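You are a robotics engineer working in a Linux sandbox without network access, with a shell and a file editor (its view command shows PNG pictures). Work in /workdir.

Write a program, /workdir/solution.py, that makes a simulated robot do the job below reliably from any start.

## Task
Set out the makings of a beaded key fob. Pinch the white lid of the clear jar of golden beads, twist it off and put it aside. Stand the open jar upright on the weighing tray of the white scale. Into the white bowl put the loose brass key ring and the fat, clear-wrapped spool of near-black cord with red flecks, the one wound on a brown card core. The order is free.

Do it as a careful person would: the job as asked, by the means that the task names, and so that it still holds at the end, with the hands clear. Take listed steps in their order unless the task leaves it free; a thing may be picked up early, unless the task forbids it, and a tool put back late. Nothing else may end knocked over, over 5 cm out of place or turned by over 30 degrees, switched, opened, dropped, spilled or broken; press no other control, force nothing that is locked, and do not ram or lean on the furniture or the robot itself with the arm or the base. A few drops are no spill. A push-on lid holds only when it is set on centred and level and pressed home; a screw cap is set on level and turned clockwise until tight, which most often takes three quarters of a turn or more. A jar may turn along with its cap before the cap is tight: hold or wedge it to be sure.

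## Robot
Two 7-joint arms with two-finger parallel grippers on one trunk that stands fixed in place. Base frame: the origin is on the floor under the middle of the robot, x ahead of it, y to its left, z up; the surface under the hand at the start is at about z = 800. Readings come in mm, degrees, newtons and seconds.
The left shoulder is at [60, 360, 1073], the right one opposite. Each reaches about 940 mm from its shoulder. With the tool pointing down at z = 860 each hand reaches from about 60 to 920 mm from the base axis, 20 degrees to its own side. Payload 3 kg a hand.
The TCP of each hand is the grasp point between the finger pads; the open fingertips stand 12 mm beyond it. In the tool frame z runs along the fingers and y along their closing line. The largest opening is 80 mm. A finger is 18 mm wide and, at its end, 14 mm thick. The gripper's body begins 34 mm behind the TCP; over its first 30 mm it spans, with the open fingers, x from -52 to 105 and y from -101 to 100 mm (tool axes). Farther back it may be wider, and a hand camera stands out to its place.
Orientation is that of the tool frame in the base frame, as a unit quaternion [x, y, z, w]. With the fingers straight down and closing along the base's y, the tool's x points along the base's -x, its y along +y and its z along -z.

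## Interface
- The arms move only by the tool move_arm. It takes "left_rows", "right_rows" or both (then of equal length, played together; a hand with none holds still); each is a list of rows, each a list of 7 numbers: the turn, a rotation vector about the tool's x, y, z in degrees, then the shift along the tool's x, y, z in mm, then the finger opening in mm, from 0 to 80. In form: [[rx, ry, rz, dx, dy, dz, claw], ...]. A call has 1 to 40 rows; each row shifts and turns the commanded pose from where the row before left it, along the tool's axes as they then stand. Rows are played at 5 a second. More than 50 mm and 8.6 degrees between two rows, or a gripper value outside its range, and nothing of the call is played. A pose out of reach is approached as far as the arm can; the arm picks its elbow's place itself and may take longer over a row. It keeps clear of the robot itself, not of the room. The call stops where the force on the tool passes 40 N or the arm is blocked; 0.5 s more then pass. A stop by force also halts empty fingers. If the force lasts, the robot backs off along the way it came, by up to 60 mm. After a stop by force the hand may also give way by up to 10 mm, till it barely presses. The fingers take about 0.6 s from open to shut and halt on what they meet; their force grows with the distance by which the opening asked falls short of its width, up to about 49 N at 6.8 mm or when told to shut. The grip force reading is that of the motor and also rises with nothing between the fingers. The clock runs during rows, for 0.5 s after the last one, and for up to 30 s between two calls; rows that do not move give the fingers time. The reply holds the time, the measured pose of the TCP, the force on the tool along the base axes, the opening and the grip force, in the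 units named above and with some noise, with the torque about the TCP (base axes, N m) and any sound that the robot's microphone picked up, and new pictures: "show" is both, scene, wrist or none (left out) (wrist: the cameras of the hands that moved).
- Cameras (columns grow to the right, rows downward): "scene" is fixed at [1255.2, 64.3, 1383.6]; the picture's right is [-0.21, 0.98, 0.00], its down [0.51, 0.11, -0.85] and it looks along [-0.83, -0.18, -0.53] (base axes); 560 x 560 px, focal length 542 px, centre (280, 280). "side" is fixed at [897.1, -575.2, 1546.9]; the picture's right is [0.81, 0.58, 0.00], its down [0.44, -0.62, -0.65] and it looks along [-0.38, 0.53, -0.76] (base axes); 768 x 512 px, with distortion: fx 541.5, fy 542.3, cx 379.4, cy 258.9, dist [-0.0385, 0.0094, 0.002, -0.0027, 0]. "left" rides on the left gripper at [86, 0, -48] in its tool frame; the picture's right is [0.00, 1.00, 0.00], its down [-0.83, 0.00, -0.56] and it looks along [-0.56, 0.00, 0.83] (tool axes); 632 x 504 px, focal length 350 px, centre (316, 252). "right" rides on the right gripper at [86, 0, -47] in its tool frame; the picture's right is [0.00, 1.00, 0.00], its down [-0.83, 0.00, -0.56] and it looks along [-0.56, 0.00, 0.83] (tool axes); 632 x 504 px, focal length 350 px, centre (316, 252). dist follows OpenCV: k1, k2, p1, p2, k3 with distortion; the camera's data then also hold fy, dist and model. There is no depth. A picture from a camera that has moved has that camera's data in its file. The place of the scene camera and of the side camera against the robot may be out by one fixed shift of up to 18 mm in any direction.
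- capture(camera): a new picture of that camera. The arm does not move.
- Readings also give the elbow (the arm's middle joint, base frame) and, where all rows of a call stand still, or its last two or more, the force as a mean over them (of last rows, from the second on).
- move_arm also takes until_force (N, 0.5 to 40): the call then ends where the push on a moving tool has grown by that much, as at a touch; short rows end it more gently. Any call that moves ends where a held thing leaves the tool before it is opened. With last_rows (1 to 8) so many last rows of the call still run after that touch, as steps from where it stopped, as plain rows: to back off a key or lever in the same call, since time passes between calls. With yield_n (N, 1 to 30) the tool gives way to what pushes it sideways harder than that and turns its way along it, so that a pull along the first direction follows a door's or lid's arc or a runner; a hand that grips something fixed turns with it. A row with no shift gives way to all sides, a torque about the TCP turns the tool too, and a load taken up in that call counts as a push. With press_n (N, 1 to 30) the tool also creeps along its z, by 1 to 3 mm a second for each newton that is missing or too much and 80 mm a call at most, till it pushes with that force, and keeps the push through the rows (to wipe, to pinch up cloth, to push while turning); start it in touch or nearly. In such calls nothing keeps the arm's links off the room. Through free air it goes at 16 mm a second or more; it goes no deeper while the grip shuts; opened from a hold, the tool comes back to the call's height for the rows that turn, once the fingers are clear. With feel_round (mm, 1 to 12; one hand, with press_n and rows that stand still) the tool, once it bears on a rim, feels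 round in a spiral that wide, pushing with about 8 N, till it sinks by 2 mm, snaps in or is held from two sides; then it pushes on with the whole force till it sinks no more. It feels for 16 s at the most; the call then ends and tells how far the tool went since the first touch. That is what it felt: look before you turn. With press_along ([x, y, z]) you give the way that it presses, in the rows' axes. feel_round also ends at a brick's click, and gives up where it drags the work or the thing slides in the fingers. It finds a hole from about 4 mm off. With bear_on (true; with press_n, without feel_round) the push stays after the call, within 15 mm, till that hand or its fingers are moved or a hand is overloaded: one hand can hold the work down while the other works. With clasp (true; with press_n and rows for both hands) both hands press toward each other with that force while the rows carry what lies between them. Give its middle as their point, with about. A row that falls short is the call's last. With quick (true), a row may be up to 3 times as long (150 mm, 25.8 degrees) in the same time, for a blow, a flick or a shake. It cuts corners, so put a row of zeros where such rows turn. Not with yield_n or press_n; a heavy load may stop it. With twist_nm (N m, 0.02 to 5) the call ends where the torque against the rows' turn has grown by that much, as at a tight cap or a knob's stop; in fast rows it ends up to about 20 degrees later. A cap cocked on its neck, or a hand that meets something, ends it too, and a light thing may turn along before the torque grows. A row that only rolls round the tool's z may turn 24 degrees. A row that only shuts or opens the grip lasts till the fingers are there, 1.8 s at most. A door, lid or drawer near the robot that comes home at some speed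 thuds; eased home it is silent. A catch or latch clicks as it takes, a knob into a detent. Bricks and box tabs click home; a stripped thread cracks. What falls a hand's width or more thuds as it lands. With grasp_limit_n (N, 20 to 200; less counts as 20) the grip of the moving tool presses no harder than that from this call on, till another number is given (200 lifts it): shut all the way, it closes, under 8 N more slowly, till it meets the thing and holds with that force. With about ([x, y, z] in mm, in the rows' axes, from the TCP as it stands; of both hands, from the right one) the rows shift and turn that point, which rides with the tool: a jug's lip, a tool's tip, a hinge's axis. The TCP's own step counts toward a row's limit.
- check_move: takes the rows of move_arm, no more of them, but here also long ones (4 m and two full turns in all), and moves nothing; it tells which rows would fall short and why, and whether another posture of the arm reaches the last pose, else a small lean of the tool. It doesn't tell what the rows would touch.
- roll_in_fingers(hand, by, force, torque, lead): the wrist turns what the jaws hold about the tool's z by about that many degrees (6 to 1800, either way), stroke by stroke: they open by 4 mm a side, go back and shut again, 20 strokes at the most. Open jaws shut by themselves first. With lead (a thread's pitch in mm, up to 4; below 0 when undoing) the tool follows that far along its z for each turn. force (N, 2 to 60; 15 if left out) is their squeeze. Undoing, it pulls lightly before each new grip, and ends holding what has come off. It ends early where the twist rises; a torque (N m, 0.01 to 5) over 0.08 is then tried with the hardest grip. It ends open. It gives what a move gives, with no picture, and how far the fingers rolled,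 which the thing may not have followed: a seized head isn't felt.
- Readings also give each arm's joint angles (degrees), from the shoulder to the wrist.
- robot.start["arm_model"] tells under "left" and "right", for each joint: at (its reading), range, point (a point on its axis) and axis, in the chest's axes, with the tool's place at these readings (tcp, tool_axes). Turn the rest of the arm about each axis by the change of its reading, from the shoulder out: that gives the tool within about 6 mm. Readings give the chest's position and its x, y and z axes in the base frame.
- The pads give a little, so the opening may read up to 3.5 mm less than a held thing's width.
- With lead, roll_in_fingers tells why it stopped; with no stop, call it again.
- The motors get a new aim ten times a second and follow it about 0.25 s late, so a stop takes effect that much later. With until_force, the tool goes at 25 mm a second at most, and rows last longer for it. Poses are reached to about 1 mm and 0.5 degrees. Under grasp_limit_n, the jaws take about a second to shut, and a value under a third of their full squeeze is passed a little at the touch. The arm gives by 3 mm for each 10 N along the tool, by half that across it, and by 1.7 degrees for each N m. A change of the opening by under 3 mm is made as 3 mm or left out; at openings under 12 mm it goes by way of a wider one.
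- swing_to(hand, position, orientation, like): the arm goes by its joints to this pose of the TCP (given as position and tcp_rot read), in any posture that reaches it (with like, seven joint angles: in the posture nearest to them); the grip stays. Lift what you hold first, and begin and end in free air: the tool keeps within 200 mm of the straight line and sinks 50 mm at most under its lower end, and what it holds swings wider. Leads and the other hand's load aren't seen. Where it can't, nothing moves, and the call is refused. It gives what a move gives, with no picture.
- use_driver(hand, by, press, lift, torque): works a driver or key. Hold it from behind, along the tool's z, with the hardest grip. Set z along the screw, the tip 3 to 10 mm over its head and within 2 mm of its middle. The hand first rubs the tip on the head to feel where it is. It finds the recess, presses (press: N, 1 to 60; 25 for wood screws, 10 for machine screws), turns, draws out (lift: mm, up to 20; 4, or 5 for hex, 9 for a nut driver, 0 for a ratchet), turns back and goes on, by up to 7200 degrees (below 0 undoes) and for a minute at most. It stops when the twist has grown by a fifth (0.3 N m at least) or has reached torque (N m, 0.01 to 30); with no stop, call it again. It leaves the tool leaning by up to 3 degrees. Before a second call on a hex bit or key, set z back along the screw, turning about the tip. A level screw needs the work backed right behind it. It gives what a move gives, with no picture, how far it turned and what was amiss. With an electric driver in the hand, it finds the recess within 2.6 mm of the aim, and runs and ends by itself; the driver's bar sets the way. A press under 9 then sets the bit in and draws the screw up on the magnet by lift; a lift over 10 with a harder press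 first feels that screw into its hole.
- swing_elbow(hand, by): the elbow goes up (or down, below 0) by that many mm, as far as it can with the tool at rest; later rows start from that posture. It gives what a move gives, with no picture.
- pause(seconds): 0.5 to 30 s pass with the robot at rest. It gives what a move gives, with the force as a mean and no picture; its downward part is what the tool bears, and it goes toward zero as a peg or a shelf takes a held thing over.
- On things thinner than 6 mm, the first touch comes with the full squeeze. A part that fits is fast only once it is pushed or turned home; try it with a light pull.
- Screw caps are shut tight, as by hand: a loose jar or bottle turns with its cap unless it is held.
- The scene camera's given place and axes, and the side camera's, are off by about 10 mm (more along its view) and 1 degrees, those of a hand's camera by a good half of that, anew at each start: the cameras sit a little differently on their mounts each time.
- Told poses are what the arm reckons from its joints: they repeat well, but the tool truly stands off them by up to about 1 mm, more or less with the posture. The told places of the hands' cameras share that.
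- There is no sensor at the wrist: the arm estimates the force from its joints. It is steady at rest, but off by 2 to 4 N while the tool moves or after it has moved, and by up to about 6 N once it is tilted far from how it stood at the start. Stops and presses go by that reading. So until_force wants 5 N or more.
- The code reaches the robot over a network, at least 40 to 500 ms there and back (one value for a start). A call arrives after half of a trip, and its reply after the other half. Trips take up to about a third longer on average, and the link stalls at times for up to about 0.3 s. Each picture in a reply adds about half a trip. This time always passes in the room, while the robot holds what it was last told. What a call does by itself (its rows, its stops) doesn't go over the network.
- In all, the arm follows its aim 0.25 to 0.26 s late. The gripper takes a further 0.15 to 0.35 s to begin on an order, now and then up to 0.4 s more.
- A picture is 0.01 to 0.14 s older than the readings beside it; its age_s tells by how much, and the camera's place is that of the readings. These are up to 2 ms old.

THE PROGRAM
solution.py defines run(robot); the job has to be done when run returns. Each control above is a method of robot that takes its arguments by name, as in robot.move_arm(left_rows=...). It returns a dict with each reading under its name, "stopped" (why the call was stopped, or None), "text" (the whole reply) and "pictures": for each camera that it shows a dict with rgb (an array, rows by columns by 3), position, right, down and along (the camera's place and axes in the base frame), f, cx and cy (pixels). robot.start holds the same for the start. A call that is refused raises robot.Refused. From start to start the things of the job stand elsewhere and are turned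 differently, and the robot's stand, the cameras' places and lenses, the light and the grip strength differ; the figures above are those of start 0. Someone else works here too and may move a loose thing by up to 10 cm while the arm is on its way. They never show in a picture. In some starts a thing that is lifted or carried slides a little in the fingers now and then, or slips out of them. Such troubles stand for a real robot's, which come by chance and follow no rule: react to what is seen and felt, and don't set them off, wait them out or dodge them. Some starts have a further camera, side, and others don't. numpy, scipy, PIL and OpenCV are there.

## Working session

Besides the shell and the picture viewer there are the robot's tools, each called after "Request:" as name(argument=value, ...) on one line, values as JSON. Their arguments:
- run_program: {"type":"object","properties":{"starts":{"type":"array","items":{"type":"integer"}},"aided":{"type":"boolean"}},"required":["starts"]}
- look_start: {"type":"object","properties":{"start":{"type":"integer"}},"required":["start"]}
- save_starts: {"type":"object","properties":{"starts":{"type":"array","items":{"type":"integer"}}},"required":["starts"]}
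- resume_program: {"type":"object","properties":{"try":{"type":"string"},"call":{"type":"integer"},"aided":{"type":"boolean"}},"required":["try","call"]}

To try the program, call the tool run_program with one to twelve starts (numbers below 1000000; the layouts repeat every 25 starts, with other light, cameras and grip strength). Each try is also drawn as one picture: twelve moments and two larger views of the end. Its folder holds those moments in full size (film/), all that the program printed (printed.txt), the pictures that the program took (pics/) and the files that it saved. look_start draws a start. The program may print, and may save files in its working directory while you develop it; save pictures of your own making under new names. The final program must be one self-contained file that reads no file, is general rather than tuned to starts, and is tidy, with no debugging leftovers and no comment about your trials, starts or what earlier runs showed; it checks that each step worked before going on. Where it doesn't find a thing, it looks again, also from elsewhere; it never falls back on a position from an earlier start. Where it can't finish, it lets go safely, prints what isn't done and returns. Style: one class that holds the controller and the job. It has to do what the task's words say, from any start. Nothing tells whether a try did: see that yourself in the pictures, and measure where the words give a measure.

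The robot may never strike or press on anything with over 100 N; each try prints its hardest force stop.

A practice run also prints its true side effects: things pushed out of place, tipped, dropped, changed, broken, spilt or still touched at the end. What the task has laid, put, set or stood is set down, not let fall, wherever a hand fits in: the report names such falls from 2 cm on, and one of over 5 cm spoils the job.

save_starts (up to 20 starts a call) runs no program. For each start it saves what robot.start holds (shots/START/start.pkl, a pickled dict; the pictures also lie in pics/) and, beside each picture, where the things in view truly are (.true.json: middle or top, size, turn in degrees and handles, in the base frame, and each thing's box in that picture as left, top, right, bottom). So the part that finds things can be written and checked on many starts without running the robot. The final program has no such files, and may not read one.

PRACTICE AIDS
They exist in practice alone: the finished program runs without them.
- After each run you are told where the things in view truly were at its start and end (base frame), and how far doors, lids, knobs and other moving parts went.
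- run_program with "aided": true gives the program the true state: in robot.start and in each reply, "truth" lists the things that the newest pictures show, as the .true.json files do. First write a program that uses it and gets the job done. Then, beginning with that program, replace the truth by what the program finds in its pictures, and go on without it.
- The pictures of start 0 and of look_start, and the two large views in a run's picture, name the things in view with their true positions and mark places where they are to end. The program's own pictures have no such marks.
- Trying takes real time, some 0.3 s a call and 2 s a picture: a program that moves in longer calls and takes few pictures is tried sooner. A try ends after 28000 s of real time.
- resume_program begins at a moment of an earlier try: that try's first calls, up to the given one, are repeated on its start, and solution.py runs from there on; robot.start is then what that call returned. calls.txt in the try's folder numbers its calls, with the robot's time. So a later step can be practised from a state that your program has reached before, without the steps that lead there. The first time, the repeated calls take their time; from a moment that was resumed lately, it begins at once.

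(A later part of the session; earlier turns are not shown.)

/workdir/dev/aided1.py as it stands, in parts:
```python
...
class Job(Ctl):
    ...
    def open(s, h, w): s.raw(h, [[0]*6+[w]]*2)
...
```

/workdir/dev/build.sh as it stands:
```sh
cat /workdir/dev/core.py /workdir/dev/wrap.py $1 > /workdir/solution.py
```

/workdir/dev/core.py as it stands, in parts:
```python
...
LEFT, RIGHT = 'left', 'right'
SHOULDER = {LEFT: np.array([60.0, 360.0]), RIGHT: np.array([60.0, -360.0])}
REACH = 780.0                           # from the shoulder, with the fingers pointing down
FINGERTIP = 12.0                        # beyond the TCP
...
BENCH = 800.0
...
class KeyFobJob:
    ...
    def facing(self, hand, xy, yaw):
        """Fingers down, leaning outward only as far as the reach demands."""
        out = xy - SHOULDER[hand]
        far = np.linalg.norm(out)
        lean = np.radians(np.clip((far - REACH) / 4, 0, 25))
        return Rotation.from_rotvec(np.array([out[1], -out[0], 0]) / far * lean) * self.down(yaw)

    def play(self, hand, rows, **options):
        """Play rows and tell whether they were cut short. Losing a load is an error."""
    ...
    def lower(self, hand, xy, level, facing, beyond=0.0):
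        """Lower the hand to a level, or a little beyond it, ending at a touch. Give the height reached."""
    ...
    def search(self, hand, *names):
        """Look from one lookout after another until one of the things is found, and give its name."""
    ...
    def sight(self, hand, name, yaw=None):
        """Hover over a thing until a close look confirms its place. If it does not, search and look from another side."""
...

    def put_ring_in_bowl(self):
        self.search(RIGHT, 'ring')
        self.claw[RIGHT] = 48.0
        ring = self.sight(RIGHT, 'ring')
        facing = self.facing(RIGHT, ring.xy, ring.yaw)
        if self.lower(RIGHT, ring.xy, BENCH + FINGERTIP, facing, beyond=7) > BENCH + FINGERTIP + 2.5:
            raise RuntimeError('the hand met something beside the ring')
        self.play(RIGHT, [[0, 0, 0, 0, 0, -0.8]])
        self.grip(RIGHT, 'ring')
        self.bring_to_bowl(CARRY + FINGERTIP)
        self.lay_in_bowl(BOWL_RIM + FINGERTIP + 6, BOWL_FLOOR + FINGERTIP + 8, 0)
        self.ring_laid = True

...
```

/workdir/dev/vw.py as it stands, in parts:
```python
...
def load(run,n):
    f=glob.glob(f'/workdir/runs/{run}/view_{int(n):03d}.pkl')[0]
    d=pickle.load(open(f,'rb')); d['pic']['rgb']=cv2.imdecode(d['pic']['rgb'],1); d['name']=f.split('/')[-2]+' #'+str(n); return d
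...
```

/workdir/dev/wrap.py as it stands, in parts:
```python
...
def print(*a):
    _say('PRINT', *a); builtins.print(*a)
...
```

```bash
cd /workdir; grep -n "ring" runs/017_start60/log.txt | head -50 | cut -c1-240; ls runs/017_start60 | head -20; cat dev/vw.py; cat dev/wrap.py
```

```text
90:      spot ['right', 'ring'] -> {'xy': [746.0, 0.0], 'z': 802.0, 'yaw': 135.0} 
93:      spot ['right', 'ring'] -> None 
96:      spot ['right', 'ring'] -> {'xy': [776.0, 88.0], 'z': 802.0, 'yaw': 135.0} 
99:      spot ['right', 'ring'] -> {'xy': [771.0, 94.0], 'z': 802.0, 'yaw': 135.0} 
100:#71 159.4 r put_ring_in_bowl.lower.move 3 [771.0, 94.2, 861.3] [-15, 4, 134] F [-0.6, -0.3, -0.8] o 48.0 0.0 
101:#72 162.1 r achieve.put_ring_in_bowl.lower 22 [769.9, 95.2, 822.6] [-15, 3, 134] F [-1.3, 0.4, -1.3] o 48.0 0.2 stopped in row 10 (right hand): the force on the tool changed by as much as was asked; the
102:#73 163.5 r achieve.put_ring_in_bowl.lower 14 [770.5, 94.6, 822.5] [-15, 4, 135] F [-1.8, 0.4, -0.9] o 48.0 0.1 stopped in row 3 (right hand): the force on the tool changed by as much as was asked; the 
103:PRINT Trouble: the hand met something beside the ring.
115:      spot ['right', 'ring'] -> {'xy': [776.0, 88.0], 'z': 802.0, 'yaw': 135.0} 
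118:      spot ['right', 'ring'] -> {'xy': [771.0, 94.0], 'z': 802.0, 'yaw': 135.0} 
119:#85 188.3 r put_ring_in_bowl.lower.move 1 [770.6, 92.9, 861.3] [-16, 3, 135] F [-0.5, -0.6, -1.2] o 48.0 0.1 
120:#86 191.1 r achieve.put_ring_in_bowl.lower 22 [770.5, 93.7, 822.6] [-16, 3, 135] F [-1.8, -2.1, -1.1] o 48.0 0.4 stopped in row 10 (right hand): the force on the tool changed by as much as was asked; the
121:#87 192.3 r achieve.put_ring_in_bowl.lower 14 [770.7, 93.8, 822.7] [-16, 3, 135] F [0.3, -1.0, -0.5] o 48.0 0.1 stopped in row 2 (right hand): the force on the tool changed by as much as was asked; the 
122:PRINT Trouble: the hand met something beside the ring.
134:      spot ['right', 'ring'] -> {'xy': [776.0, 88.0], 'z': 802.0, 'yaw': 135.0} 
137:      spot ['right', 'ring'] -> {'xy': [771.0, 94.0], 'z': 802.0, 'yaw': 135.0} 
138:#99 215.6 r put_ring_in_bowl.lower.move 1 [771.0, 93.3, 861.0] [-16, 3, 135] F [0.1, -0.1, -2.9] o 48.0 0.1 
139:#100 218.4 r achieve.put_ring_in_bowl.lower 22 [771.2, 93.3, 822.5] [-16, 4, 135] F [-2.4, -0.2, 0.5] o 48.0 0.0 stopped in row 11 (right hand): the force on the tool changed by as much as was asked; the
140:#101 219.9 r achieve.put_ring_in_bowl.lower 14 [771.0, 93.3, 822.5] [-16, 4, 135] F [-1.6, -0.2, 0.4] o 48.0 0.1 stopped in row 3 (right hand): the force on the tool changed by as much as was asked; the 
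141:PRINT Trouble: the hand met something beside the ring.
153:      spot ['right', 'ring'] -> {'xy': [776.0, 88.0], 'z': 802.0, 'yaw': 135.0} 
156:      spot ['right', 'ring'] -> {'xy': [771.0, 95.0], 'z': 802.0, 'yaw': 135.0} 
157:#113 241.7 r put_ring_in_bowl.lower.move 1 [771.1, 94.1, 861.3] [-16, 3, 134] F [-1.3, -0.4, -1.8] o 48.0 0.2 
158:#114 244.5 r achieve.put_ring_in_bowl.lower 22 [770.6, 95.9, 823.0] [-16, 3, 135] F [-0.8, -1.7, -2.2] o 48.0 0.0 stopped in row 10 (right hand): the force on the tool changed by as much as was asked; the
159:#115 245.8 r achieve.put_ring_in_bowl.lower 14 [771.1, 94.8, 822.5] [-15, 3, 134] F [0.0, -0.8, -0.1] o 48.0 0.1 stopped in row 3 (right hand): the force on the tool changed by as much as was asked; the 
160:PRINT Trouble: the hand met something beside the ring.
172:      spot ['right', 'ring'] -> {'xy': [776.0, 88.0], 'z': 802.0, 'yaw': 135.0} 
175:      spot ['right', 'ring'] -> {'xy': [771.0, 94.0], 'z': 802.0, 'yaw': 135.0} 
176:#127 269.2 r put_ring_in_bowl.lower.move 1 [772.0, 93.1, 861.5] [-16, 3, 134] F [-2.5, -0.5, -1.9] o 48.0 0.1 
177:#128 272.0 r achieve.put_ring_in_bowl.lower 22 [770.8, 94.7, 822.4] [-15, 3, 135] F [-1.5, -1.6, -2.8] o 48.0 0.0 stopped in row 11 (right hand): the force on the tool changed by as much as was asked; the
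178:#129 273.5 r achieve.put_ring_in_bowl.lower 14 [771.0, 94.6, 822.4] [-15, 3, 135] F [-0.8, 0.2, -1.6] o 48.0 0.1 stopped in row 3 (right hand): the force on the tool changed by as much as was asked; the 
179:PRINT Trouble: the hand met something beside the ring.
190:      spot ['right', 'ring'] -> {'xy': [776.0, 88.0], 'z': 802.0, 'yaw': 135.0} 
193:      spot ['right', 'ring'] -> {'xy': [771.0, 94.0], 'z': 802.0, 'yaw': 135.0} 
194:#140 295.7 r put_ring_in_bowl.lower.move 1 [771.8, 93.9, 862.1] [-15, 3, 134] F [0.0, -0.7, 0.3] o 48.0 0.2 
195:#141 298.7 r achieve.put_ring_in_bowl.lower 22 [770.5, 94.1, 822.7] [-15, 3, 135] F [-2.1, 0.0, -0.1] o 48.0 0.2 stopped in row 11 (right hand): the force on the tool changed by as much as was asked; the
196:#142 300.1 r achieve.put_ring_in_bowl.lower 14 [770.6, 94.1, 822.9] [-16, 3, 135] F [-2.0, -0.5, -1.5] o 48.0 0.0 stopped in row 3 (right hand): the force on the tool changed by as much as was asked; the 
197:PRINT Trouble: the hand met something beside the ring.
221:#160 331.3 r bring_to_bowl.rise.move 3 [776.7, -236.8, 877.8] [0, 0, 10] F [-1.4, -0.8, -2.1] o 36.0 47.6 
222:#161 334.2 r bring_to_bowl.travel.move 11 [671.3, 9.4, 875.7] [0, 0, 0] F [-1.2, 0.7, -0.8] o 36.0 47.4 
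256:PRINT Not done: the key ring in the bowl
calls.txt
film
film.png
log.txt
pics
printed.txt
solution.py
view_006.pkl
view_008.pkl
view_010.pkl
view_012.pkl
view_028.pkl
view_035.pkl
view_041.pkl
view_044.pkl
view_046.pkl
view_048.pkl
view_050.pkl
view_059.pkl
view_062.pkl
import pickle,glob,sys,cv2,numpy as np,os
from types import SimpleNamespace as NS
from scipy.spatial.transform import Rotation as Rot
import core
def load(run,n):
    f=glob.glob(f'/workdir/runs/{run}/view_{int(n):03d}.pkl')[0]
    d=pickle.load(open(f,'rb')); d['pic']['rgb']=cv2.imdecode(d['pic']['rgb'],1); d['name']=f.split('/')[-2]+' #'+str(n); return d
def job(d,mod=core):
    J=mod.KeyFobJob(NS(start={})); J.seen=dict(d['seen'])
    if d['offset'] is not None: J.offset[d['cam']]=d['offset']
    if d['tint'] is not None: J.tint[d['cam']]=d['tint']
    v=J.study(d['cam'],d['pic'],Rot.from_matrix(d['pose'][1])); J.look=lambda h:v
    return J,v
def allviews(pat):
    for f in sorted(glob.glob(f'/workdir/runs/{pat}/view_*.pkl')): yield load(f.split('/')[-2],f[-7:-4])
def grid(ims,n=3,out='/tmp/a.png'):
    ims=list(ims)
    while len(ims)%n: ims.append(ims[0]*0)
    cv2.imwrite(out,np.vstack([np.hstack(ims[i:i+n]) for i in range(0,len(ims),n)]))
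if __name__=='__main__':
    ims=[]
    for a in sys.argv[1:]:
        run,ns=a.split(':')
        for n in ns.split(','):
            d=load(run,n); im=d['pic']['rgb'][...,::-1].copy(); cv2.putText(im,d['name'],(4,16),0,0.5,(0,255,255),1); ims.append(im)
    grid(ims)


# ---- development wrapper (logging only)
import pickle, builtins, time, traceback
_log = open('log.txt', 'a', buffering=1)
def _say(*a): _log.write(' '.join(str(x) for x in a) + '\n')
def print(*a):
    _say('PRINT', *a); builtins.print(*a)
class _Proxy:
    def __init__(s, robot): s.r = robot; s.start = robot.start; s.Refused = robot.Refused; s.n = 0; s.calls = 0; s.job = None
    def move_arm(s, **k):
        rep = s.r.move_arm(**k); s.calls += 1
        h = 'left' if 'left_rows' in k else 'right'
        e = (Rotation.from_quat(rep[h + '_tcp_rot']) * Rotation.from_quat([0, 1, 0, 0])).as_euler('xyz', degrees=True)
        who = [f.name for f in traceback.extract_stack()[:-2]][-3:]
        _say('#%d %.1f' % (s.calls, rep['t']), h[0], '.'.join(who), len(k[h + '_rows']), rep[h + '_position'], np.round(e).astype(int).tolist(), 'F', rep[h + '_wrist_force'], 'o', rep[h + '_opening'], rep[h + '_grip_force'], (rep['stopped'] or '')[:90])
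        return rep
    def capture(s, camera):
        rep = s.r.capture(camera=camera); s.calls += 1; s.n += 1
        p, R = s.job.pose(camera)
        pic = dict(rep['pictures'][camera]); pic['rgb'] = cv2.imencode('.png', pic['rgb'])[1]
        pickle.dump(dict(pic=pic, cam=camera, pose=(p, R.as_matrix()), offset=s.job.offset.get(camera), tint=s.job.tint.get(camera), seen=dict(s.job.seen), load=s.job.load[camera] and s.job.load[camera].name, truth=rep.get('truth')), open('view_%03d.pkl' % s.calls, 'wb'))
        _say('#%d look' % s.calls, camera[0])
        return rep
def _traced(name):
    f = getattr(KeyFobJob, name)
    def g(self, *a, **k):
        out = f(self, *a, **k)
        show = {q: (np.round(v, 2).tolist() if not isinstance(v, bool) else v) for q, v in vars(out).items()} if isinstance(out, SimpleNamespace) else out
        _say('     ', name, [x for x in a if isinstance(x, str)], '->', show, np.round(self.offset.get(a[0], 0), 1) if name == 'calibrate' else '')
        return out
    setattr(KeyFobJob, name, g)
for _n in ('spot', 'calibrate', 'free_place', 'bowl_contents'): _traced(_n)
def run(robot):
    np.set_printoptions(suppress=True, precision=3)
    proxy = _Proxy(robot); job = proxy.job = KeyFobJob(proxy)
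    globals().get('_main', KeyFobJob.run)(job)
```

```bash
cd /workdir; ls shots | tr '\n' ' '; python3 - <<'E'
import json,glob,numpy as np,os
rows={}
for d in sorted(glob.glob('shots/*'),key=lambda s:int(s.split('/')[-1])):
    s=int(d.split('/')[-1]); T={}
    for f in glob.glob(d+'/pics/*.true.json'):
        j=json.load(open(f))
        if s==0 and 'scene' in f: print(str(j)[:1500])
        break
E
```

```text
0 1 10 11 12 13 14 15 16 17 18 19 2 20 21 22 23 24 25 26 27 28 29 3 30 31 32 33 34 35 36 37 38 39 4 5 6 7 8 9 
```

```bash
cd /workdir/dev; export OMP_NUM_THREADS=1 OPENBLAS_NUM_THREADS=1; python3 vw.py 017_start60:65,67,69,70,137,139 2>&1 | tail -3; ls ../runs/017_start60/*.pkl | tr '\n' ' ' | sed 's/..\/runs\/017_start60\///g'; cat ev.py
```

```text
    f=glob.glob(f'/workdir/runs/{run}/view_{int(n):03d}.pkl')[0]
      ~~~~~~~~~~~~~~~~~~~~~~~~~~~~~~~~~~~~~~~~~~~~~~~~~~~~~~~^^^
IndexError: list index out of range
view_006.pkl view_008.pkl view_010.pkl view_012.pkl view_028.pkl view_035.pkl view_041.pkl view_044.pkl view_046.pkl view_048.pkl view_050.pkl view_059.pkl view_062.pkl view_064.pkl view_066.pkl view_068.pkl view_070.pkl view_080.pkl view_082.pkl view_084.pkl view_094.pkl view_096.pkl view_098.pkl view_108.pkl view_110.pkl view_112.pkl view_122.pkl view_124.pkl view_126.pkl view_135.pkl view_137.pkl view_139.pkl view_150.pkl view_152.pkl view_154.pkl view_156.pkl view_165.pkl view_170.pkl view_172.pkl view_176.pkl view_179.pkl """Labelled evaluation. cases(): (view d, name, mode, truth xy or None)."""
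from vw import *
from multiprocessing import Pool
import functools
KEY=('bead jar','bead jar lid','bead bowl','brass key ring','wrapped red and teal spool','bench scale')
@functools.lru_cache(None)
def timeline(run):
    return {int(f[-7:-4]):{t['name']:t for t in pickle.load(open(f,'rb')).get('truth') or [] if 'centre' in t and t['name'] in KEY} for f in sorted(glob.glob(f'/workdir/runs/{run}/view_*.pkl'))}
def truth(d):
    run,n=d['name'].split(' #'); L=timeline(run); n=int(n); T=dict(L[n])
    for k in KEY:
        if k not in T:
            a=[L[m][k] for m in L if m<n and k in L[m]][-1:]+[L[m][k] for m in L if m>n and k in L[m]][:1]
            if a: T[k]=a[0]
    out={}
    jar,lid=T.get('bead jar'),T.get('bead jar lid')
    c=lambda t:np.array(t['centre'],float)
    if jar and jar['tilt']<10 and c(jar)[2]<870:
        on=lid and np.linalg.norm(c(lid)-c(jar)-[0,0,43])<6
        out['closed jar' if on else 'open jar']=c(jar)[:2]
    if lid and c(lid)[2]<812 and lid['tilt']<10: out['lid']=c(lid)[:2]
    if 'bead bowl' in T: out['bowl']=c(T['bead bowl'])[:2]
    r=T.get('brass key ring')
    if r and c(r)[2]<804: out['ring']=c(r)[:2]
    s=T.get('wrapped red and teal spool')
    if s and c(s)[2]<822: out['spool']=c(s)[:2]
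    if 'bench scale' in T: out['scale']=c(T['bench scale'])[:2]+[18,0]
    return out
ZTOP={'closed jar':896,'open jar':877,'lid':815,'bowl':846,'ring':802,'spool':836,'scale':818}
def inview(J,v,name,xy):
    rad={'bowl':50,'scale':100,'spool':40}.get(name,25)
    return J.rings(v,xy,ZTOP[name],[rad]).seen.mean()>0.95
def cases(d):
    T=truth(d); p=d['pose'][0]
    if p[2]>1100:
        for n in (('closed jar','open jar','lid','bowl','ring','spool') if d['cam']=='right' else ('open jar','scale')):
            yield n,None,T.get(n)
    else:
        for n,xy in T.items():
            if np.linalg.norm(p[:2]-xy)<32 and n!='scale': yield n,p[:2],xy
def files(pats):
    return [f for p in pats for f in sorted(glob.glob(f'/workdir/runs/{p}/view_*.pkl'))]
def one(f):
    d=load(f.split('/')[-2],f[-7:-4]); J,v=job(d); res=[]
    for n,near,xy in cases(d):
        if NAMES and n not in NAMES: continue
        J.seen=dict(d['seen']); J.seen.pop('spool',None) if near is None else 0
        t=J.spot(d['cam'],n,near)
        vis=xy is not None and (near is not None or inview(J,v,n,xy))
        err=None if t is None or xy is None else float(np.linalg.norm(t.xy-xy))
        cal=d['offset'] is not None
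        if t is None: k='miss' if vis else 'none'
        elif xy is None or err>(32 if near is None or n=='spool' else 16): k='false'
        else: k='hit'
        res.append((n,'far' if near is None else 'load' if d['load'] else 'near',k,err if cal else None,d['name'],None if t is None else np.round(t.xy).astype(int).tolist()))
    return res
NAMES=os.environ.get('N','').split(',') if os.environ.get('N') else None
if __name__=='__main__':
    cv2.setNumThreads(1)
    R=sum(Pool().map(one,files(sys.argv[1:] or ['016_*'])),[])
    for key in sorted({r[:2] for r in R}):
        rs=[r for r in R if r[:2]==key]; e=[r[3] for r in rs if r[2]=='hit' and r[3] is not None]
        print(key,{k:sum(r[2]==k for r in rs) for k in('hit','miss','false','none')},'err50/max',np.round(np.percentile(e,[50,100]),1) if e else '')
        for k in('miss','false'):
            L=[r[4].replace('_start','/').replace(' ','')+(str(r[5]).replace(' ','') if k=='false' else '') for r in rs if r[2]==k]
            if L: print('    ',k,' '.join(L[:10]))
```

```bash
cd /workdir; python3 - <<'E'
import json,glob,numpy as np,os
KEY=('bead jar','bead bowl','brass key ring','wrapped red and teal spool','bench scale')
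SL,SR=np.array([60,360]),np.array([60,-360])
for s in range(25):
    T={}
    for f in glob.glob(f'shots/{s}/**/*.true.json',recursive=True):
        j=json.load(open(f))
        j=j if isinstance(j,list) else j.get('things',j)
        for t in j:
            if t.get('name') in KEY and 'centre' in t: T[t['name']]=np.array(t['centre'][:2])
    d=lambda a,b:int(np.linalg.norm(a-b))
    r,b,sp,j=T['brass key ring'],T['bead bowl'],T['wrapped red and teal spool'],T['bead jar']
    print(s,'ring',r.astype(int),'R',d(r,SR),'L',d(r,SL),'| bowl',b.astype(int),'R',d(b,SR),'L',d(b,SL),'r-b',d(r,b),'| spool',sp.astype(int),'R',d(sp,SR),'| jar',j.astype(int),'R',d(j,SR),'| scale',T['bench scale'].astype(int))
E
```

```text
0 ring [543 -74] R 561 L 649 | bowl [692  10] R 732 L 722 r-b 171 | spool [ 711 -331] R 651 | jar [ 607 -393] R 547 | scale [660 190]
1 ring [513 -88] R 528 L 637 | bowl [576  15] R 637 L 620 r-b 120 | spool [ 661 -331] R 601 | jar [ 690 -250] R 639 | scale [610 190]Traceback (most recent call last):
  File "<stdin>", line 12, in <module>
KeyError: 'bead bowl'
```

```bash
cd /workdir/dev; export OMP_NUM_THREADS=1 OPENBLAS_NUM_THREADS=1; python3 ev.py '017_*'; python3 vw.py 017_start60:64,66,68,70,135,139
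```

```text
('bowl', 'far') {'hit': 54, 'miss': 0, 'false': 0, 'none': 24} err50/max [ 8.2 14.7]
('bowl', 'load') {'hit': 24, 'miss': 0, 'false': 0, 'none': 0} err50/max [ 4.  12.5]
('bowl', 'near') {'hit': 64, 'miss': 0, 'false': 0, 'none': 0} err50/max [1.4 9.1]
('closed jar', 'far') {'hit': 14, 'miss': 1, 'false': 0, 'none': 63} err50/max 
     miss 017/82#006
('closed jar', 'near') {'hit': 48, 'miss': 0, 'false': 2, 'none': 0} err50/max [1.2 3. ]
     false 017/62#008[572,-221] 017/62#012[555,-212]
('lid', 'far') {'hit': 57, 'miss': 0, 'false': 0, 'none': 21} err50/max [ 4.4 18.6]
('lid', 'near') {'hit': 1, 'miss': 0, 'false': 0, 'none': 0} err50/max [0.2 0.2]
('open jar', 'far') {'hit': 39, 'miss': 1, 'false': 3, 'none': 71} err50/max [10.4 25.4]
     miss 017/77#042
     false 017/60#124[709,218] 017/82#006[572,-340] 017/82#095[662,203]
('open jar', 'load') {'hit': 12, 'miss': 0, 'false': 0, 'none': 0} err50/max [1.6 2.8]
('open jar', 'near') {'hit': 37, 'miss': 0, 'false': 0, 'none': 0} err50/max [1.1 3.6]
('ring', 'far') {'hit': 52, 'miss': 0, 'false': 2, 'none': 24} err50/max [ 6.4 16.5]
     false 017/62#102[864,52] 017/83#083[858,110]
('ring', 'near') {'hit': 19, 'miss': 0, 'false': 0, 'none': 0} err50/max [1.2 2.2]
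('scale', 'far') {'hit': 36, 'miss': 0, 'false': 0, 'none': 0} err50/max [3.1 7.2]
('spool', 'far') {'hit': 66, 'miss': 0, 'false': 0, 'none': 12} err50/max [12.6 19.8]
('spool', 'near') {'hit': 14, 'miss': 0, 'false': 0, 'none': 0} err50/max [14.5 16.2]
```

```bash
cd /workdir; head -50 runs/017_start82/log.txt | cut -c1-200; echo; head -22 runs/017_start62/log.txt | cut -c1-200; python3 - <<'E'
import json,glob,numpy as np,os
KEY=('bead jar','bead bowl','brass key ring','wrapped red and teal spool','bench scale')
SL,SR=np.array([60,360]),np.array([60,-360])
for s in range(25):
    T={}
    for f in glob.glob(f'shots/{s}/**/*.true.json',recursive=True)+glob.glob(f'shots/{s+25}/**/*.true.json',recursive=True):
        j=json.load(open(f))
        j=j if isinstance(j,list) else j.get('things',j)
        for t in j:
            if t.get('name') in KEY and 'centre' in t: T[t['name']]=np.array(t['centre'][:2])
    for k in KEY: T.setdefault(k,np.zeros(2))
    d=lambda a,b:int(np.linalg.norm(a-b))
    r,b,sp,j=T['brass key ring'],T['bead bowl'],T['wrapped red and teal spool'],T['bead jar']
    print(s,'ring',r.astype(int),'R',d(r,SR),'L',d(r,SL),'| bowl',b.astype(int),'R',d(b,SR),'L',d(b,SL),'r-b',d(r,b),'| spool',sp.astype(int),'R',d(sp,SR),'| jar',j.astype(int),'R',d(j,SR),'| scale',T['bench scale'].astype(int))
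E
```

```text
#1 1.0 l clear_hands.release.fingers 2 [521.4, 100.6, 1153.4] [0, 0, 0] F [-0.1, 0.1, 0.0] o 80.0 0.1 
#2 4.2 l park.travel.move 9 [440.8, 459.2, 1130.5] [0, 0, 0] F [0.1, -0.5, 0.3] o 80.0 0.0 
#3 5.2 r clear_hands.release.fingers 2 [536.4, -250.8, 1073.7] [0, 0, 0] F [-0.6, 0.2, -0.2] o 80.0 0.1 
#4 7.8 r park.travel.move 6 [440.3, -479.1, 1130.5] [0, 0, 0] F [1.5, 1.1, -0.6] o 80.0 0.1 
#5 9.7 r map_bench.travel.move 6 [520.1, -229.3, 1129.1] [0, 0, 0] F [0.4, 1.4, 0.3] o 80.0 0.1 
#6 look r
      spot ['right', 'closed jar'] -> None 
      spot ['right', 'open jar'] -> {'xy': [571.95, -339.95], 'z': 877.0, 'yaw': -20.0} 
      spot ['right', 'spool'] -> {'xy': [706.0, -296.0], 'z': 868.0, 'yaw': 0.0, 'upright': False, 'merit': 2.01} 
      spot ['right', 'bowl'] -> {'xy': [685.7, 47.86], 'z': 846.0, 'yaw': 0.0} 
      spot ['right', 'lid'] -> None 
#7 12.9 r search.travel.move 5 [519.5, -22.5, 1131.3] [0, 0, 0] F [2.5, -0.3, -0.9] o 80.0 0.1 
#8 look r
      spot ['right', 'lid'] -> None 
#9 16.6 r search.travel.move 10 [521.5, -428.8, 1129.6] [0, 0, 0] F [1.8, 3.1, -0.5] o 80.0 0.0 
#10 look r
      spot ['right', 'lid'] -> None 
#11 19.4 r search.travel.move 6 [648.7, -232.2, 1130.2] [0, 0, 0] F [0.5, 0.2, 1.1] o 80.0 0.0 
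#12 look r
      spot ['right', 'lid'] -> None 
#13 21.5 r search.travel.move 5 [649.7, -29.0, 1131.0] [0, 0, 0] F [-1.4, 0.9, -0.5] o 80.0 0.0 
#14 look r
      spot ['right', 'lid'] -> None 
#15 24.3 r search.travel.move 6 [431.9, -129.3, 1127.9] [0, 0, 0] F [0.3, 3.8, -0.8] o 80.0 0.0 
#16 look r
      spot ['right', 'lid'] -> None 
PRINT Trouble: the lid is not to be seen.
#17 26.4 l clear_hands.release.fingers 2 [440.1, 459.2, 1130.3] [0, 0, 0] F [-0.7, 0.1, 0.1] o 80.0 0.2 
#18 28.1 r clear_hands.release.fingers 2 [430.5, -129.5, 1128.3] [0, 0, 0] F [1.8, 3.3, 0.2] o 80.0 0.3 
#19 30.5 r park.travel.move 8 [439.1, -480.1, 1129.1] [0, 0, 0] F [2.7, 4.0, -0.7] o 80.0 0.0 
#20 33.1 r map_bench.travel.move 6 [521.8, -231.3, 1129.7] [0, 0, 0] F [0.5, 1.8, -0.5] o 80.0 0.1 
#21 look r
      spot ['right', 'closed jar'] -> {'xy': [562.5, -332.35], 'z': 896.0, 'yaw': 0.0} 
      spot ['right', 'spool'] -> {'xy': [706.0, -296.0], 'z': 868.0, 'yaw': 0.0, 'upright': False, 'merit': 2.01} 
      spot ['right', 'bowl'] -> {'xy': [684.24, 47.71], 'z': 846.0, 'yaw': 0.0} 
#22 36.2 r sight.travel.move 6 [561.0, -330.7, 956.1] [0, 0, 40] F [3.5, 1.4, -0.1] o 80.0 0.1 
#23 look r
      spot ['right', 'closed jar'] -> {'xy': [569.8, -335.12], 'z': 896.0, 'yaw': 0.0} 
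#24 39.3 r sight.travel.move 11 [569.7, -335.1, 955.9] [0, 0, -40] F [0.5, -0.5, -0.1] o 80.0 0.1 
#25 look r
      spot ['right', 'closed jar'] -> {'xy': [562.43, -331.09], 'z': 896.0, 'yaw': 0.0} 
#26 41.3 r sight.travel.move 6 [568.6, -329.1, 955.9] [0, 0, 1] F [2.4, 2.3, -0.1] o 80.0 0.0 
#27 look r
      spot ['right', 'closed jar'] -> {'xy': [567.75, -328.63], 'z': 896.0, 'yaw': 0.0} 
      calibrate ['right', 'closed jar'] -> None [-3.1  5.7]
      free_place [] -> [ 609. -125.] 
      spot ['right', 'closed jar'] -> {'xy': [567.81, -328.62], 'z': 896.0, 'yaw': 0.0} 
#28 45.2 r loosen_lid.pinch_lid.lower 15 [568.1, -329.2, 892.7] [0, 0, 0] F [1.7, 0.4, 1.1] o 80.0 0.1 
#29 47.3 r pinch_lid.grip.fingers 2 [568.1, -329.1, 892.7] [0, 0, 0] F [1.9, 0.6, 0.4] o 49.8 42.7 
#30 48.5 r loosen_lid.rise.move 3 [567.6, -329.2, 953.5] [0, 0, 0] F [1.2, -0.9, -0.7] o 49.8 43.0 

#1 1.0 l clear_hands.release.fingers 2 [650.7, 126.2, 1104.1] [0, 0, 0] F [-0.1, 0.0, -0.2] o 79.9 0.0 
#2 3.4 l park.travel.move 9 [439.2, 459.8, 1130.2] [0, 0, 0] F [-0.1, -2.0, 1.3] o 79.9 0.0 
#3 4.5 r clear_hands.release.fingers 2 [533.5, -317.7, 1096.3] [0, 0, 0] F [-0.3, 0.6, -0.7] o 79.9 0.1 
#4 6.1 r park.travel.move 5 [440.0, -480.3, 1129.9] [0, 0, 0] F [0.7, 2.0, -0.8] o 79.9 0.0 
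#5 8.1 r map_bench.travel.move 6 [519.7, -229.5, 1128.4] [0, 0, 0] F [0.1, -0.1, -0.5] o 79.9 0.1 
#6 look r
      spot ['right', 'closed jar'] -> {'xy': [565.93, -220.15], 'z': 896.0, 'yaw': 0.0} 
      spot ['right', 'spool'] -> {'xy': [710.12, -350.61], 'z': 868.0, 'yaw': -10.0, 'upright': False, 'merit': 1.98} 
      spot ['right', 'bowl'] -> {'xy': [695.92, -22.0], 'z': 846.0, 'yaw': 0.0} 
#7 10.3 r sight.travel.move 5 [566.4, -220.2, 956.5] [0, 0, 40] F [-0.7, 0.3, 1.3] o 79.9 0.1 
#8 look r
      spot ['right', 'closed jar'] -> {'xy': [572.09, -221.04], 'z': 896.0, 'yaw': 0.0} 
#9 13.4 r sight.travel.move 11 [572.3, -220.9, 956.7] [0, 0, -40] F [0.2, 2.0, -0.9] o 79.9 0.1 
#10 look r
      spot ['right', 'closed jar'] -> {'xy': [557.25, -212.8], 'z': 896.0, 'yaw': 0.0} 
#11 14.4 r sight.travel.move 1 [557.6, -213.7, 955.4] [0, 0, -40] F [0.7, 0.8, -0.8] o 79.9 0.1 
#12 look r
      spot ['right', 'closed jar'] -> {'xy': [555.2, -211.64], 'z': 896.0, 'yaw': 0.0} 
#13 16.5 r sight.travel.move 6 [568.4, -205.7, 956.5] [0, 0, 0] F [-0.6, 0.9, -0.2] o 79.9 0.1 
#14 look r
      spot ['right', 'closed jar'] -> {'xy': [570.06, -204.65], 'z': 896.0, 'yaw': 0.0} 
      calibrate ['right', 'closed jar'] -> None [-7.3 13.1]
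0 ring [543 -74] R 561 L 649 | bowl [692  10] R 732 L 722 r-b 171 | spool [ 711 -331] R 651 | jar [ 607 -393] R 547 | scale [660 190]
1 ring [513 -88] R 528 L 637 | bowl [576  15] R 637 L 620 r-b 120 | spool [ 661 -331] R 601 | jar [ 690 -250] R 639 | scale [610 190]
2 ring [643 -92] R 641 L 737 | bowl [655  18] R 704 L 686 r-b 110 | spool [ 761 -331] R 701 | jar [ 636 -361] R 576 | scale [710 190]
3 ring [ 590 -111] R 585 L 709 | bowl [562   0] R 617 L 617 r-b 114 | spool [ 661 -331] R 601 | jar [ 616 -234] R 570 | scale [610 190]
4 ring [610 -90] R 612 L 710 | bowl [631   4] R 677 L 672 r-b 96 | spool [ 661 -331] R 601 | jar [ 604 -166] R 577 | scale [610 190]
5 ring [552 -17] R 599 L 619 | bowl [544  76] R 651 L 561 r-b 93 | spool [ 661 -231] R 614 | jar [ 715 -109] R 701 | scale [610 290]
6 ring [633 -42] R 655 L 699 | bowl [605  64] R 690 L 620 r-b 109 | spool [ 661 -281] R 606 | jar [513 -59] R 543 | scale [610 240]
7 ring [671 -40] R 689 L 730 | bowl [690  61] R 757 L 697 r-b 102 | spool [ 711 -281] R 655 | jar [ 568 -327] R 509 | scale [660 240]
8 ring [574 -74] R 588 L 672 | bowl [575  48] R 657 L 602 r-b 122 | spool [ 711 -281] R 655 | jar [697 -98] R 688 | scale [660 240]
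9 ring [703 -64] R 707 L 770 | bowl [675  31] R 728 L 697 r-b 99 | spool [ 761 -281] R 705 | jar [ 649 -241] R 600 | scale [710 240]
10 ring [745  11] R 779 L 768 | bowl [627 121] R 743 L 615 r-b 161 | spool [ 761 -231] R 712 | jar [ 613 -125] R 600 | scale [710 290]
11 ring [741 -30] R 756 L 784 | bowl [702  72] R 773 L 703 r-b 109 | spool [ 761 -281] R 705 | jar [ 720 -199] R 679 | scale [710 240]
12 ring [ 608 -126] R 595 L 732 | bowl [702   3] R 737 L 734 r-b 159 | spool [ 711 -331] R 651 | jar [ 570 -204] R 533 | scale [660 190]
13 ring [ 492 -122] R 493 L 647 | bowl [553  -2] R 609 L 611 r-b 134 | spool [ 661 -331] R 601 | jar [ 680 -139] R 658 | scale [610 190]
14 ring [ 570 -107] R 569 L 691 | bowl [656   5] R 698 L 693 r-b 141 | spool [ 711 -331] R 651 | jar [ 606 -412] R 548 | scale [660 190]
15 ring [618 -66] R 630 L 702 | bowl [645  33] R 704 L 670 r-b 102 | spool [ 761 -281] R 705 | jar [ 636 -260] R 584 | scale [710 240]
16 ring [ 711 -126] R 691 L 812 | bowl [682 -21] R 708 L 729 r-b 108 | spool [ 761 -331] R 701 | jar [ 633 -258] R 582 | scale [710 190]
17 ring [605 -73] R 615 L 696 | bowl [567  60] R 658 L 589 r-b 138 | spool [ 661 -281] R 606 | jar [690 -85] R 687 | scale [610 240]
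18 ring [ 611 -117] R 602 L 728 | bowl [652  -5] R 690 L 695 r-b 119 | spool [ 761 -331] R 701 | jar [ 713 -242] R 663 | scale [710 190]
19 ring [562 -40] R 595 L 641 | bowl [648  64] R 724 L 658 r-b 134 | spool [ 711 -281] R 655 | jar [ 581 -131] R 569 | scale [660 240]
20 ring [527 -60] R 555 L 628 | bowl [594  47] R 671 L 618 r-b 126 | spool [ 661 -281] R 606 | jar [727  -8] R 754 | scale [610 240]
21 ring [610 -48] R 632 L 684 | bowl [626  73] R 712 L 634 r-b 122 | spool [ 711 -281] R 655 | jar [ 617 -213] R 576 | scale [660 240]
22 ring [610 -74] R 619 L 700 | bowl [648  71] R 729 L 655 r-b 149 | spool [ 661 -281] R 606 | jar [673 -44] R 689 | scale [610 240]
23 ring [666 -30] R 690 L 720 | bowl [693  77] R 769 L 693 r-b 110 | spool [ 711 -281] R 655 | jar [ 578 -354] R 518 | scale [660 240]
24 ring [663 -31] R 686 L 718 | bowl [672  48] R 735 L 686 r-b 79 | spool [ 711 -281] R 655 | jar [ 604 -269] R 551 | scale [660 240]
```

View /tmp/a.png

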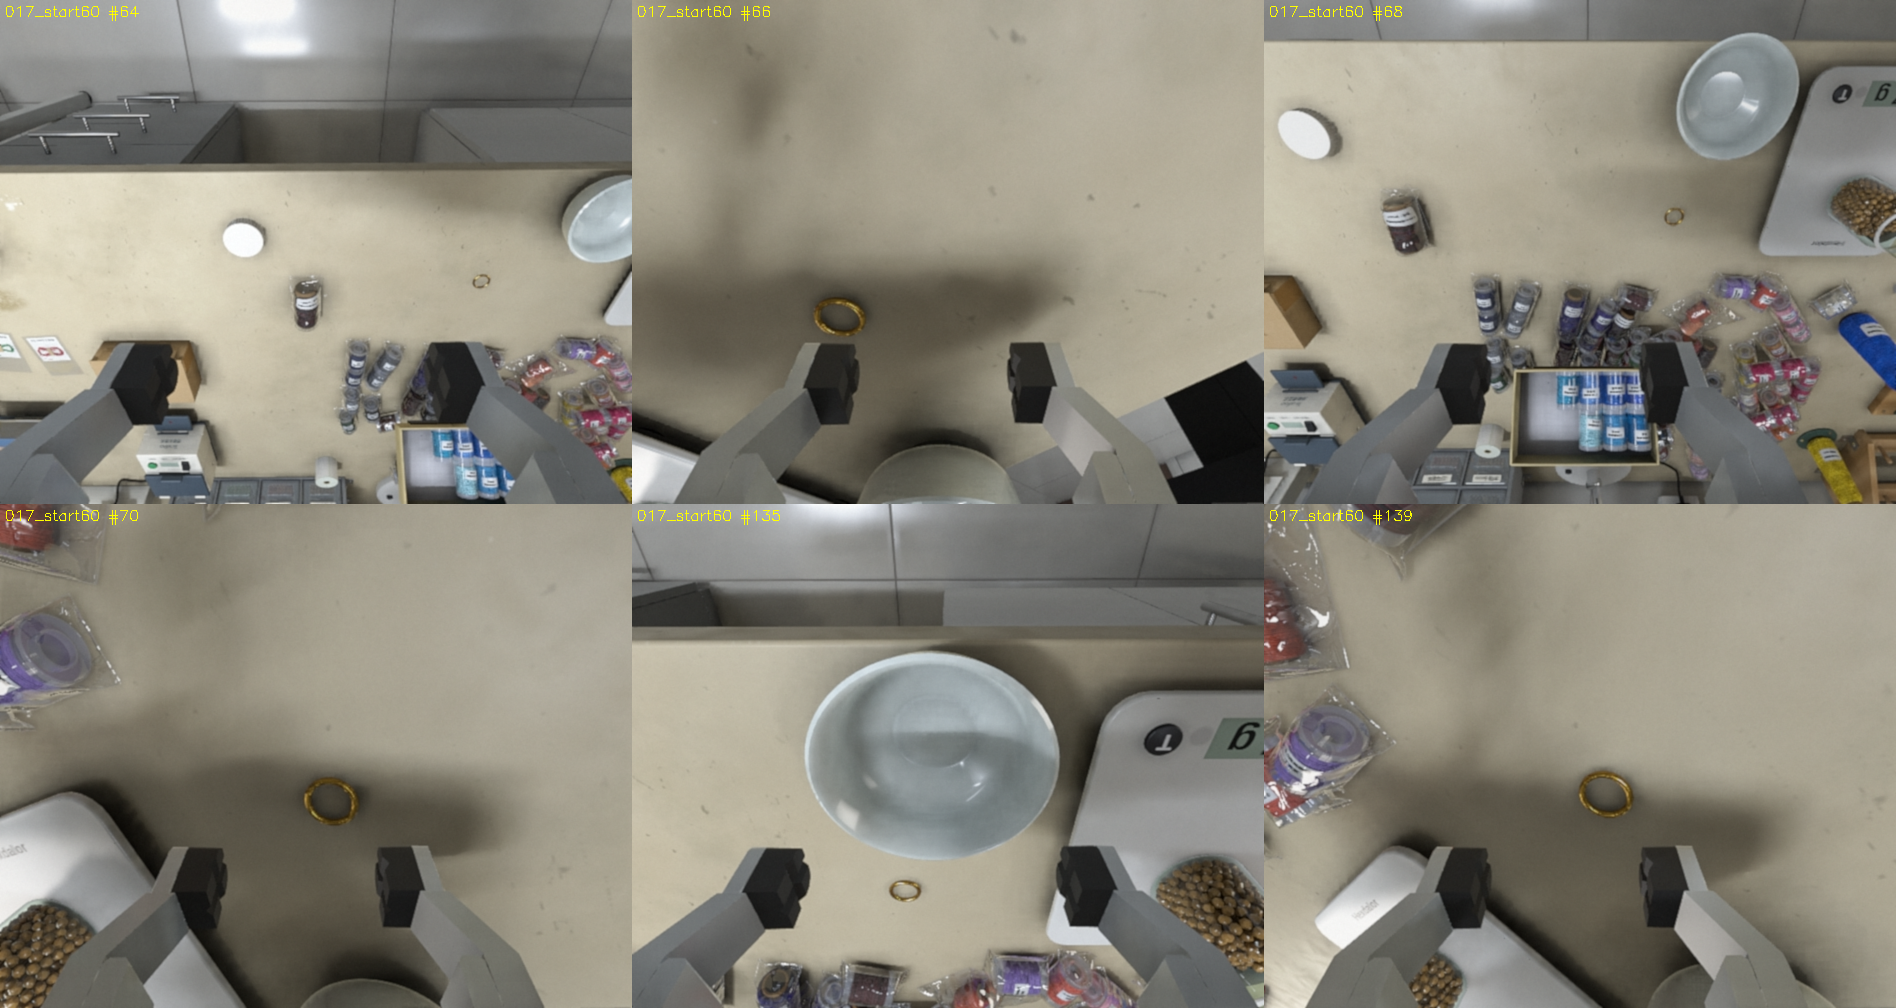

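```bash
cd /workdir/dev; cp core.py core_v17.py; python3 - <<'E'
s=open('core.py').read()
old=s[s.index("    def put_ring_in_bowl(self):"):s.index("        self.play(RIGHT, [[0, 0, 0, 0, 0, -0.8]])")]
new='''    def put_ring_in_bowl(self):
        """Both fingertips have to reach the bench, so a hand that must lean does so about its closing line."""
        self.search(RIGHT, 'ring')
        self.claw[RIGHT] = 48.0
        ring = self.sight(RIGHT, 'ring')
        xy, yaw, out = ring.xy, ring.yaw, ring.xy - SHOULDER[RIGHT]
        if np.linalg.norm(out) > REACH + 6:
            yaw = np.degrees(np.arctan2(out[1], out[0]))
            xy = self.sight(RIGHT, 'ring', yaw).xy + 4 * out / np.linalg.norm(out)
        if self.lower(RIGHT, xy, BENCH + FINGERTIP, self.facing(RIGHT, xy, yaw), beyond=7) > BENCH + FINGERTIP + 4:
            raise RuntimeError('the hand met something beside the ring')
'''
s=s.replace(old,new)
open('core.py','w').write(s)
E
cd ..; sh dev/build.sh
```

```text
(no output)
```

Request:
run_program(starts=[60], aided=true)

```text
start 60: the program ran to its end; ended at 238 s after 114 calls; force stops 0; side effects: none; picture: runs/018_start60/film.png
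truly, at the start (base frame, mm): bead jar middle [613.0, -125.0, 846.0], turned -131.0 degrees; wrapped red and teal spool middle [761.0, -231.0, 818.0], turned -90.0 degrees; bead bowl top [627.0, 121.0, 807.0], turned -90.0 degrees; brass key ring middle [745.0, 11.0, 802.0], turned 39.0 degrees; bench scale pan top [728.0, 290.0, 818.0], turned -90.0 degrees; bench scale tare button middle [624.0, 235.0, 819.0], slid to -0.0 (shut 0.0, open 2.0); bench scale middle [710.0, 290.0, 809.0], turned -90.0 degrees; bead jar lid middle [613.0, -125.0, 889.0], turned -131.0 degrees; bead bowl middle [627.0, 121.0, 823.0], turned -90.0 degrees; wrapped lilac spool middle [877.0, 192.0, 814.0], turned 174.0 degrees; wrapped coral spool middle [888.0, 236.0, 814.0], turned 72.0 degrees; wrapped ivory spool middle [904.0, 344.0, 814.0], turned 46.0 degrees; empty bobbin middle [885.0, 445.0, 822.0], turned 110.0 degrees; blossom twin pack middle [935.0, 289.0, 814.0], turned -52.0 degrees; empty bobbin middle [875.0, 490.0, 822.0], turned 70.0 degrees; blue cord cone middle [955.0, 400.0, 862.0], turned -90.0 degrees
truly, at the end (base frame, mm): bead jar middle [734.0, 294.0, 864.0], turned 178.0 degrees; wrapped red and teal spool middle [609.0, 136.0, 836.0], turned -88.0 degrees; bead bowl top [627.0, 121.0, 807.0], turned -89.0 degrees; brass key ring middle [626.0, 120.0, 809.0], turned -95.0 degrees; bench scale pan top [728.0, 290.0, 818.0], turned -90.0 degrees; bead jar lid middle [669.0, -320.0, 807.0], turned -21.0 degrees; bench scale tare button middle [624.0, 235.0, 819.0], slid to -0.0 (shut 0.0, open 2.0); sponge middle [670.0, -700.0, 816.0]
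truly, parts that move: bench scale tare button slides from 0 (shut) to 2 (open) mm: -0 at the start, -0 to -0 on the way, -0 at the end; mailing box lid turns from 0 (shut) to 115 (open) degrees: -0 at the start, -0 to -0 on the way, -0 at the end
Done: the lid twisted off and put aside
Done: the open jar on the scale
Done: the key ring in the bowl
Done: the spool in the bowl
```

```bash
cd /workdir; sed -n 88,135p runs/018_start60/log.txt | cut -c1-190
```

```text
#63 143.5 r search.travel.move 11 [518.3, -229.1, 1128.4] [0, 0, 0] F [-0.1, 0.4, -2.0] o 79.4 0.1 
#64 look r
      spot ['right', 'ring'] -> {'xy': [744.0, 0.0], 'z': 802.0, 'yaw': 134.56} 
#65 148.6 r sight.travel.move 19 [745.1, -1.5, 862.3] [0, 0, 135] F [-0.6, 0.0, -3.6] o 47.5 0.0 
#66 look r
      spot ['right', 'ring'] -> {'xy': [743.0, 8.0], 'z': 802.0, 'yaw': 135.0} 
#67 149.8 r put_ring_in_bowl.lower.move 1 [743.1, 7.8, 862.6] [0, 0, 135] F [-0.5, -0.2, -2.9] o 47.5 0.0 
#68 154.5 r achieve.put_ring_in_bowl.lower 22 [743.0, 8.6, 812.3] [0, 0, 135] F [-0.1, -0.6, -1.3] o 47.5 0.2 stopped in row 19 (right hand): the force on the tool changed by as much as was 
#69 155.4 r run.achieve.put_ring_in_bowl 1 [743.2, 8.8, 813.4] [0, 0, 135] F [0.3, -0.8, -2.0] o 47.5 0.0 
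#70 156.9 r put_ring_in_bowl.grip.fingers 2 [743.2, 8.8, 813.2] [0, 0, 135] F [0.3, -0.8, -1.9] o 24.0 48.1 
#71 158.3 r bring_to_bowl.rise.move 3 [743.6, 7.7, 869.9] [0, 0, 135] F [-0.3, -0.3, -1.5] o 24.0 47.8 
#72 163.6 r bring_to_bowl.travel.move 23 [712.7, 36.9, 869.9] [0, 0, 0] F [-2.3, -1.3, -1.4] o 24.0 47.9 
#73 165.9 r put_ring_in_bowl.lay_in_bowl.move 8 [628.7, 119.3, 863.9] [0, 0, 0] F [-0.1, -2.4, -1.3] o 24.0 48.5 
#74 look r
      spot ['right', 'bowl'] -> {'xy': [629.72, 122.05], 'z': 846.0, 'yaw': 0.0} 
#75 168.8 r put_ring_in_bowl.lay_in_bowl.lower 9 [625.9, 119.6, 826.5] [0, 0, 0] F [-0.6, -0.3, -0.8] o 24.0 47.8 
#76 170.2 r lay_in_bowl.release.fingers 2 [625.9, 119.6, 826.6] [0, 0, 0] F [-0.4, -0.3, -0.8] o 33.0 0.1 
#77 171.4 r lay_in_bowl.rise.move 2 [625.6, 120.2, 905.8] [0, 0, 0] F [0.3, -0.1, -3.7] o 33.0 0.0 
#78 172.8 r sight.travel.move 1 [630.1, 121.3, 906.1] [0, 0, 0] F [-1.2, 0.7, -2.2] o 80.0 0.1 
#79 look r
      spot ['right', 'bowl'] -> {'xy': [625.77, 119.11], 'z': 846.0, 'yaw': 0.0} 
      bowl_contents [] -> (True, False) 
#80 174.2 r sight.travel.move 1 [625.1, 119.5, 905.6] [0, 0, 0] F [-2.8, -0.9, -2.3] o 80.0 0.1 
#81 look r
      spot ['right', 'bowl'] -> {'xy': [623.79, 119.19], 'z': 846.0, 'yaw': 0.0} 
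      bowl_contents [] -> (True, False) 
#82 178.1 r search.travel.move 10 [651.0, -228.7, 1129.5] [0, 0, 0] F [-1.4, -1.4, -2.9] o 80.0 0.1 
#83 look r
      spot ['right', 'spool'] -> {'xy': [774.12, -239.39], 'z': 868.0, 'yaw': 10.0, 'upright': False, 'merit': 1.96} 
#84 181.4 r sight.travel.move 6 [773.6, -240.4, 928.1] [0, 0, 10] F [-0.1, -0.1, -2.3] o 80.0 0.0 
#85 look r
      spot ['right', 'spool'] -> {'xy': [776.24, -235.78], 'z': 868.0, 'yaw': 10.0, 'upright': False, 'merit': 1.77} 
#86 182.8 r put_spool_in_bowl.lower.move 1 [776.5, -236.6, 928.0] [0, 0, 10] F [0.3, 1.0, -2.6] o 80.0 0.1 
#87 188.3 r achieve.put_spool_in_bowl.lower 24 [775.9, -234.4, 819.3] [0, 0, 10] F [0.4, -1.4, -0.3] o 80.0 0.1 
#88 189.8 r put_spool_in_bowl.grip.fingers 2 [776.5, -234.7, 821.8] [0, 0, 10] F [-1.4, -0.9, 1.3] o 36.0 48.2 
#89 191.1 r bring_to_bowl.rise.move 3 [775.4, -234.0, 874.8] [0, 0, 10] F [-1.1, 0.6, -3.8] o 35.9 48.2 
#90 194.0 r bring_to_bowl.travel.move 11 [671.7, 8.1, 877.7] [0, 0, 0] F [-0.7, 1.3, -2.3] o 35.9 47.7 
#91 197.0 r achieve.put_spool_in_bowl.lower 11 [671.9, 8.5, 833.4] [0, 0, 0] F [-0.8, -0.9, -2.0] o 35.8 48.0 
#92 198.2 r lay_in_bowl.rise.move 2 [672.2, 8.3, 876.9] [0, 0, 0] F [-0.7, 0.1, -0.6] o 35.8 48.1 
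#93 200.7 r put_spool_in_bowl.lay_in_bowl.move 9 [623.3, 119.4, 877.3] [0, 0, 0] F [0.1, 0.4, -1.8] o 35.8 48.4 
#94 look r
      spot ['right', 'bowl'] -> {'xy': [631.78, 125.22], 'z': 846.0, 'yaw': 0.0} 
#95 205.3 r put_spool_in_bowl.lay_in_bowl.lower 24 [623.9, 119.9, 836.3] [0, 0, 0] F [0.4, -0.9, -0.4] o 35.8 47.9 stopped in row 18 (right hand): the force on the tool changed by as much as
#96 206.8 r lay_in_bowl.release.fingers 2 [624.5, 119.1, 836.5] [0, 0, 0] F [0.2, -0.8, -1.4] o 44.8 0.1 
#97 207.9 r lay_in_bowl.rise.move 2 [623.7, 118.5, 904.9] [0, 0, 0] F [-1.9, 0.1, -2.1] o 44.8 0.1 
#98 209.4 r sight.travel.move 1 [631.4, 125.3, 906.2] [0, 0, 0] F [-0.8, 0.4, -0.9] o 79.7 0.0 
#99 look r
      spot ['right', 'bowl'] -> {'xy': [621.83, 123.26], 'z': 846.0, 'yaw': 0.0} 
```

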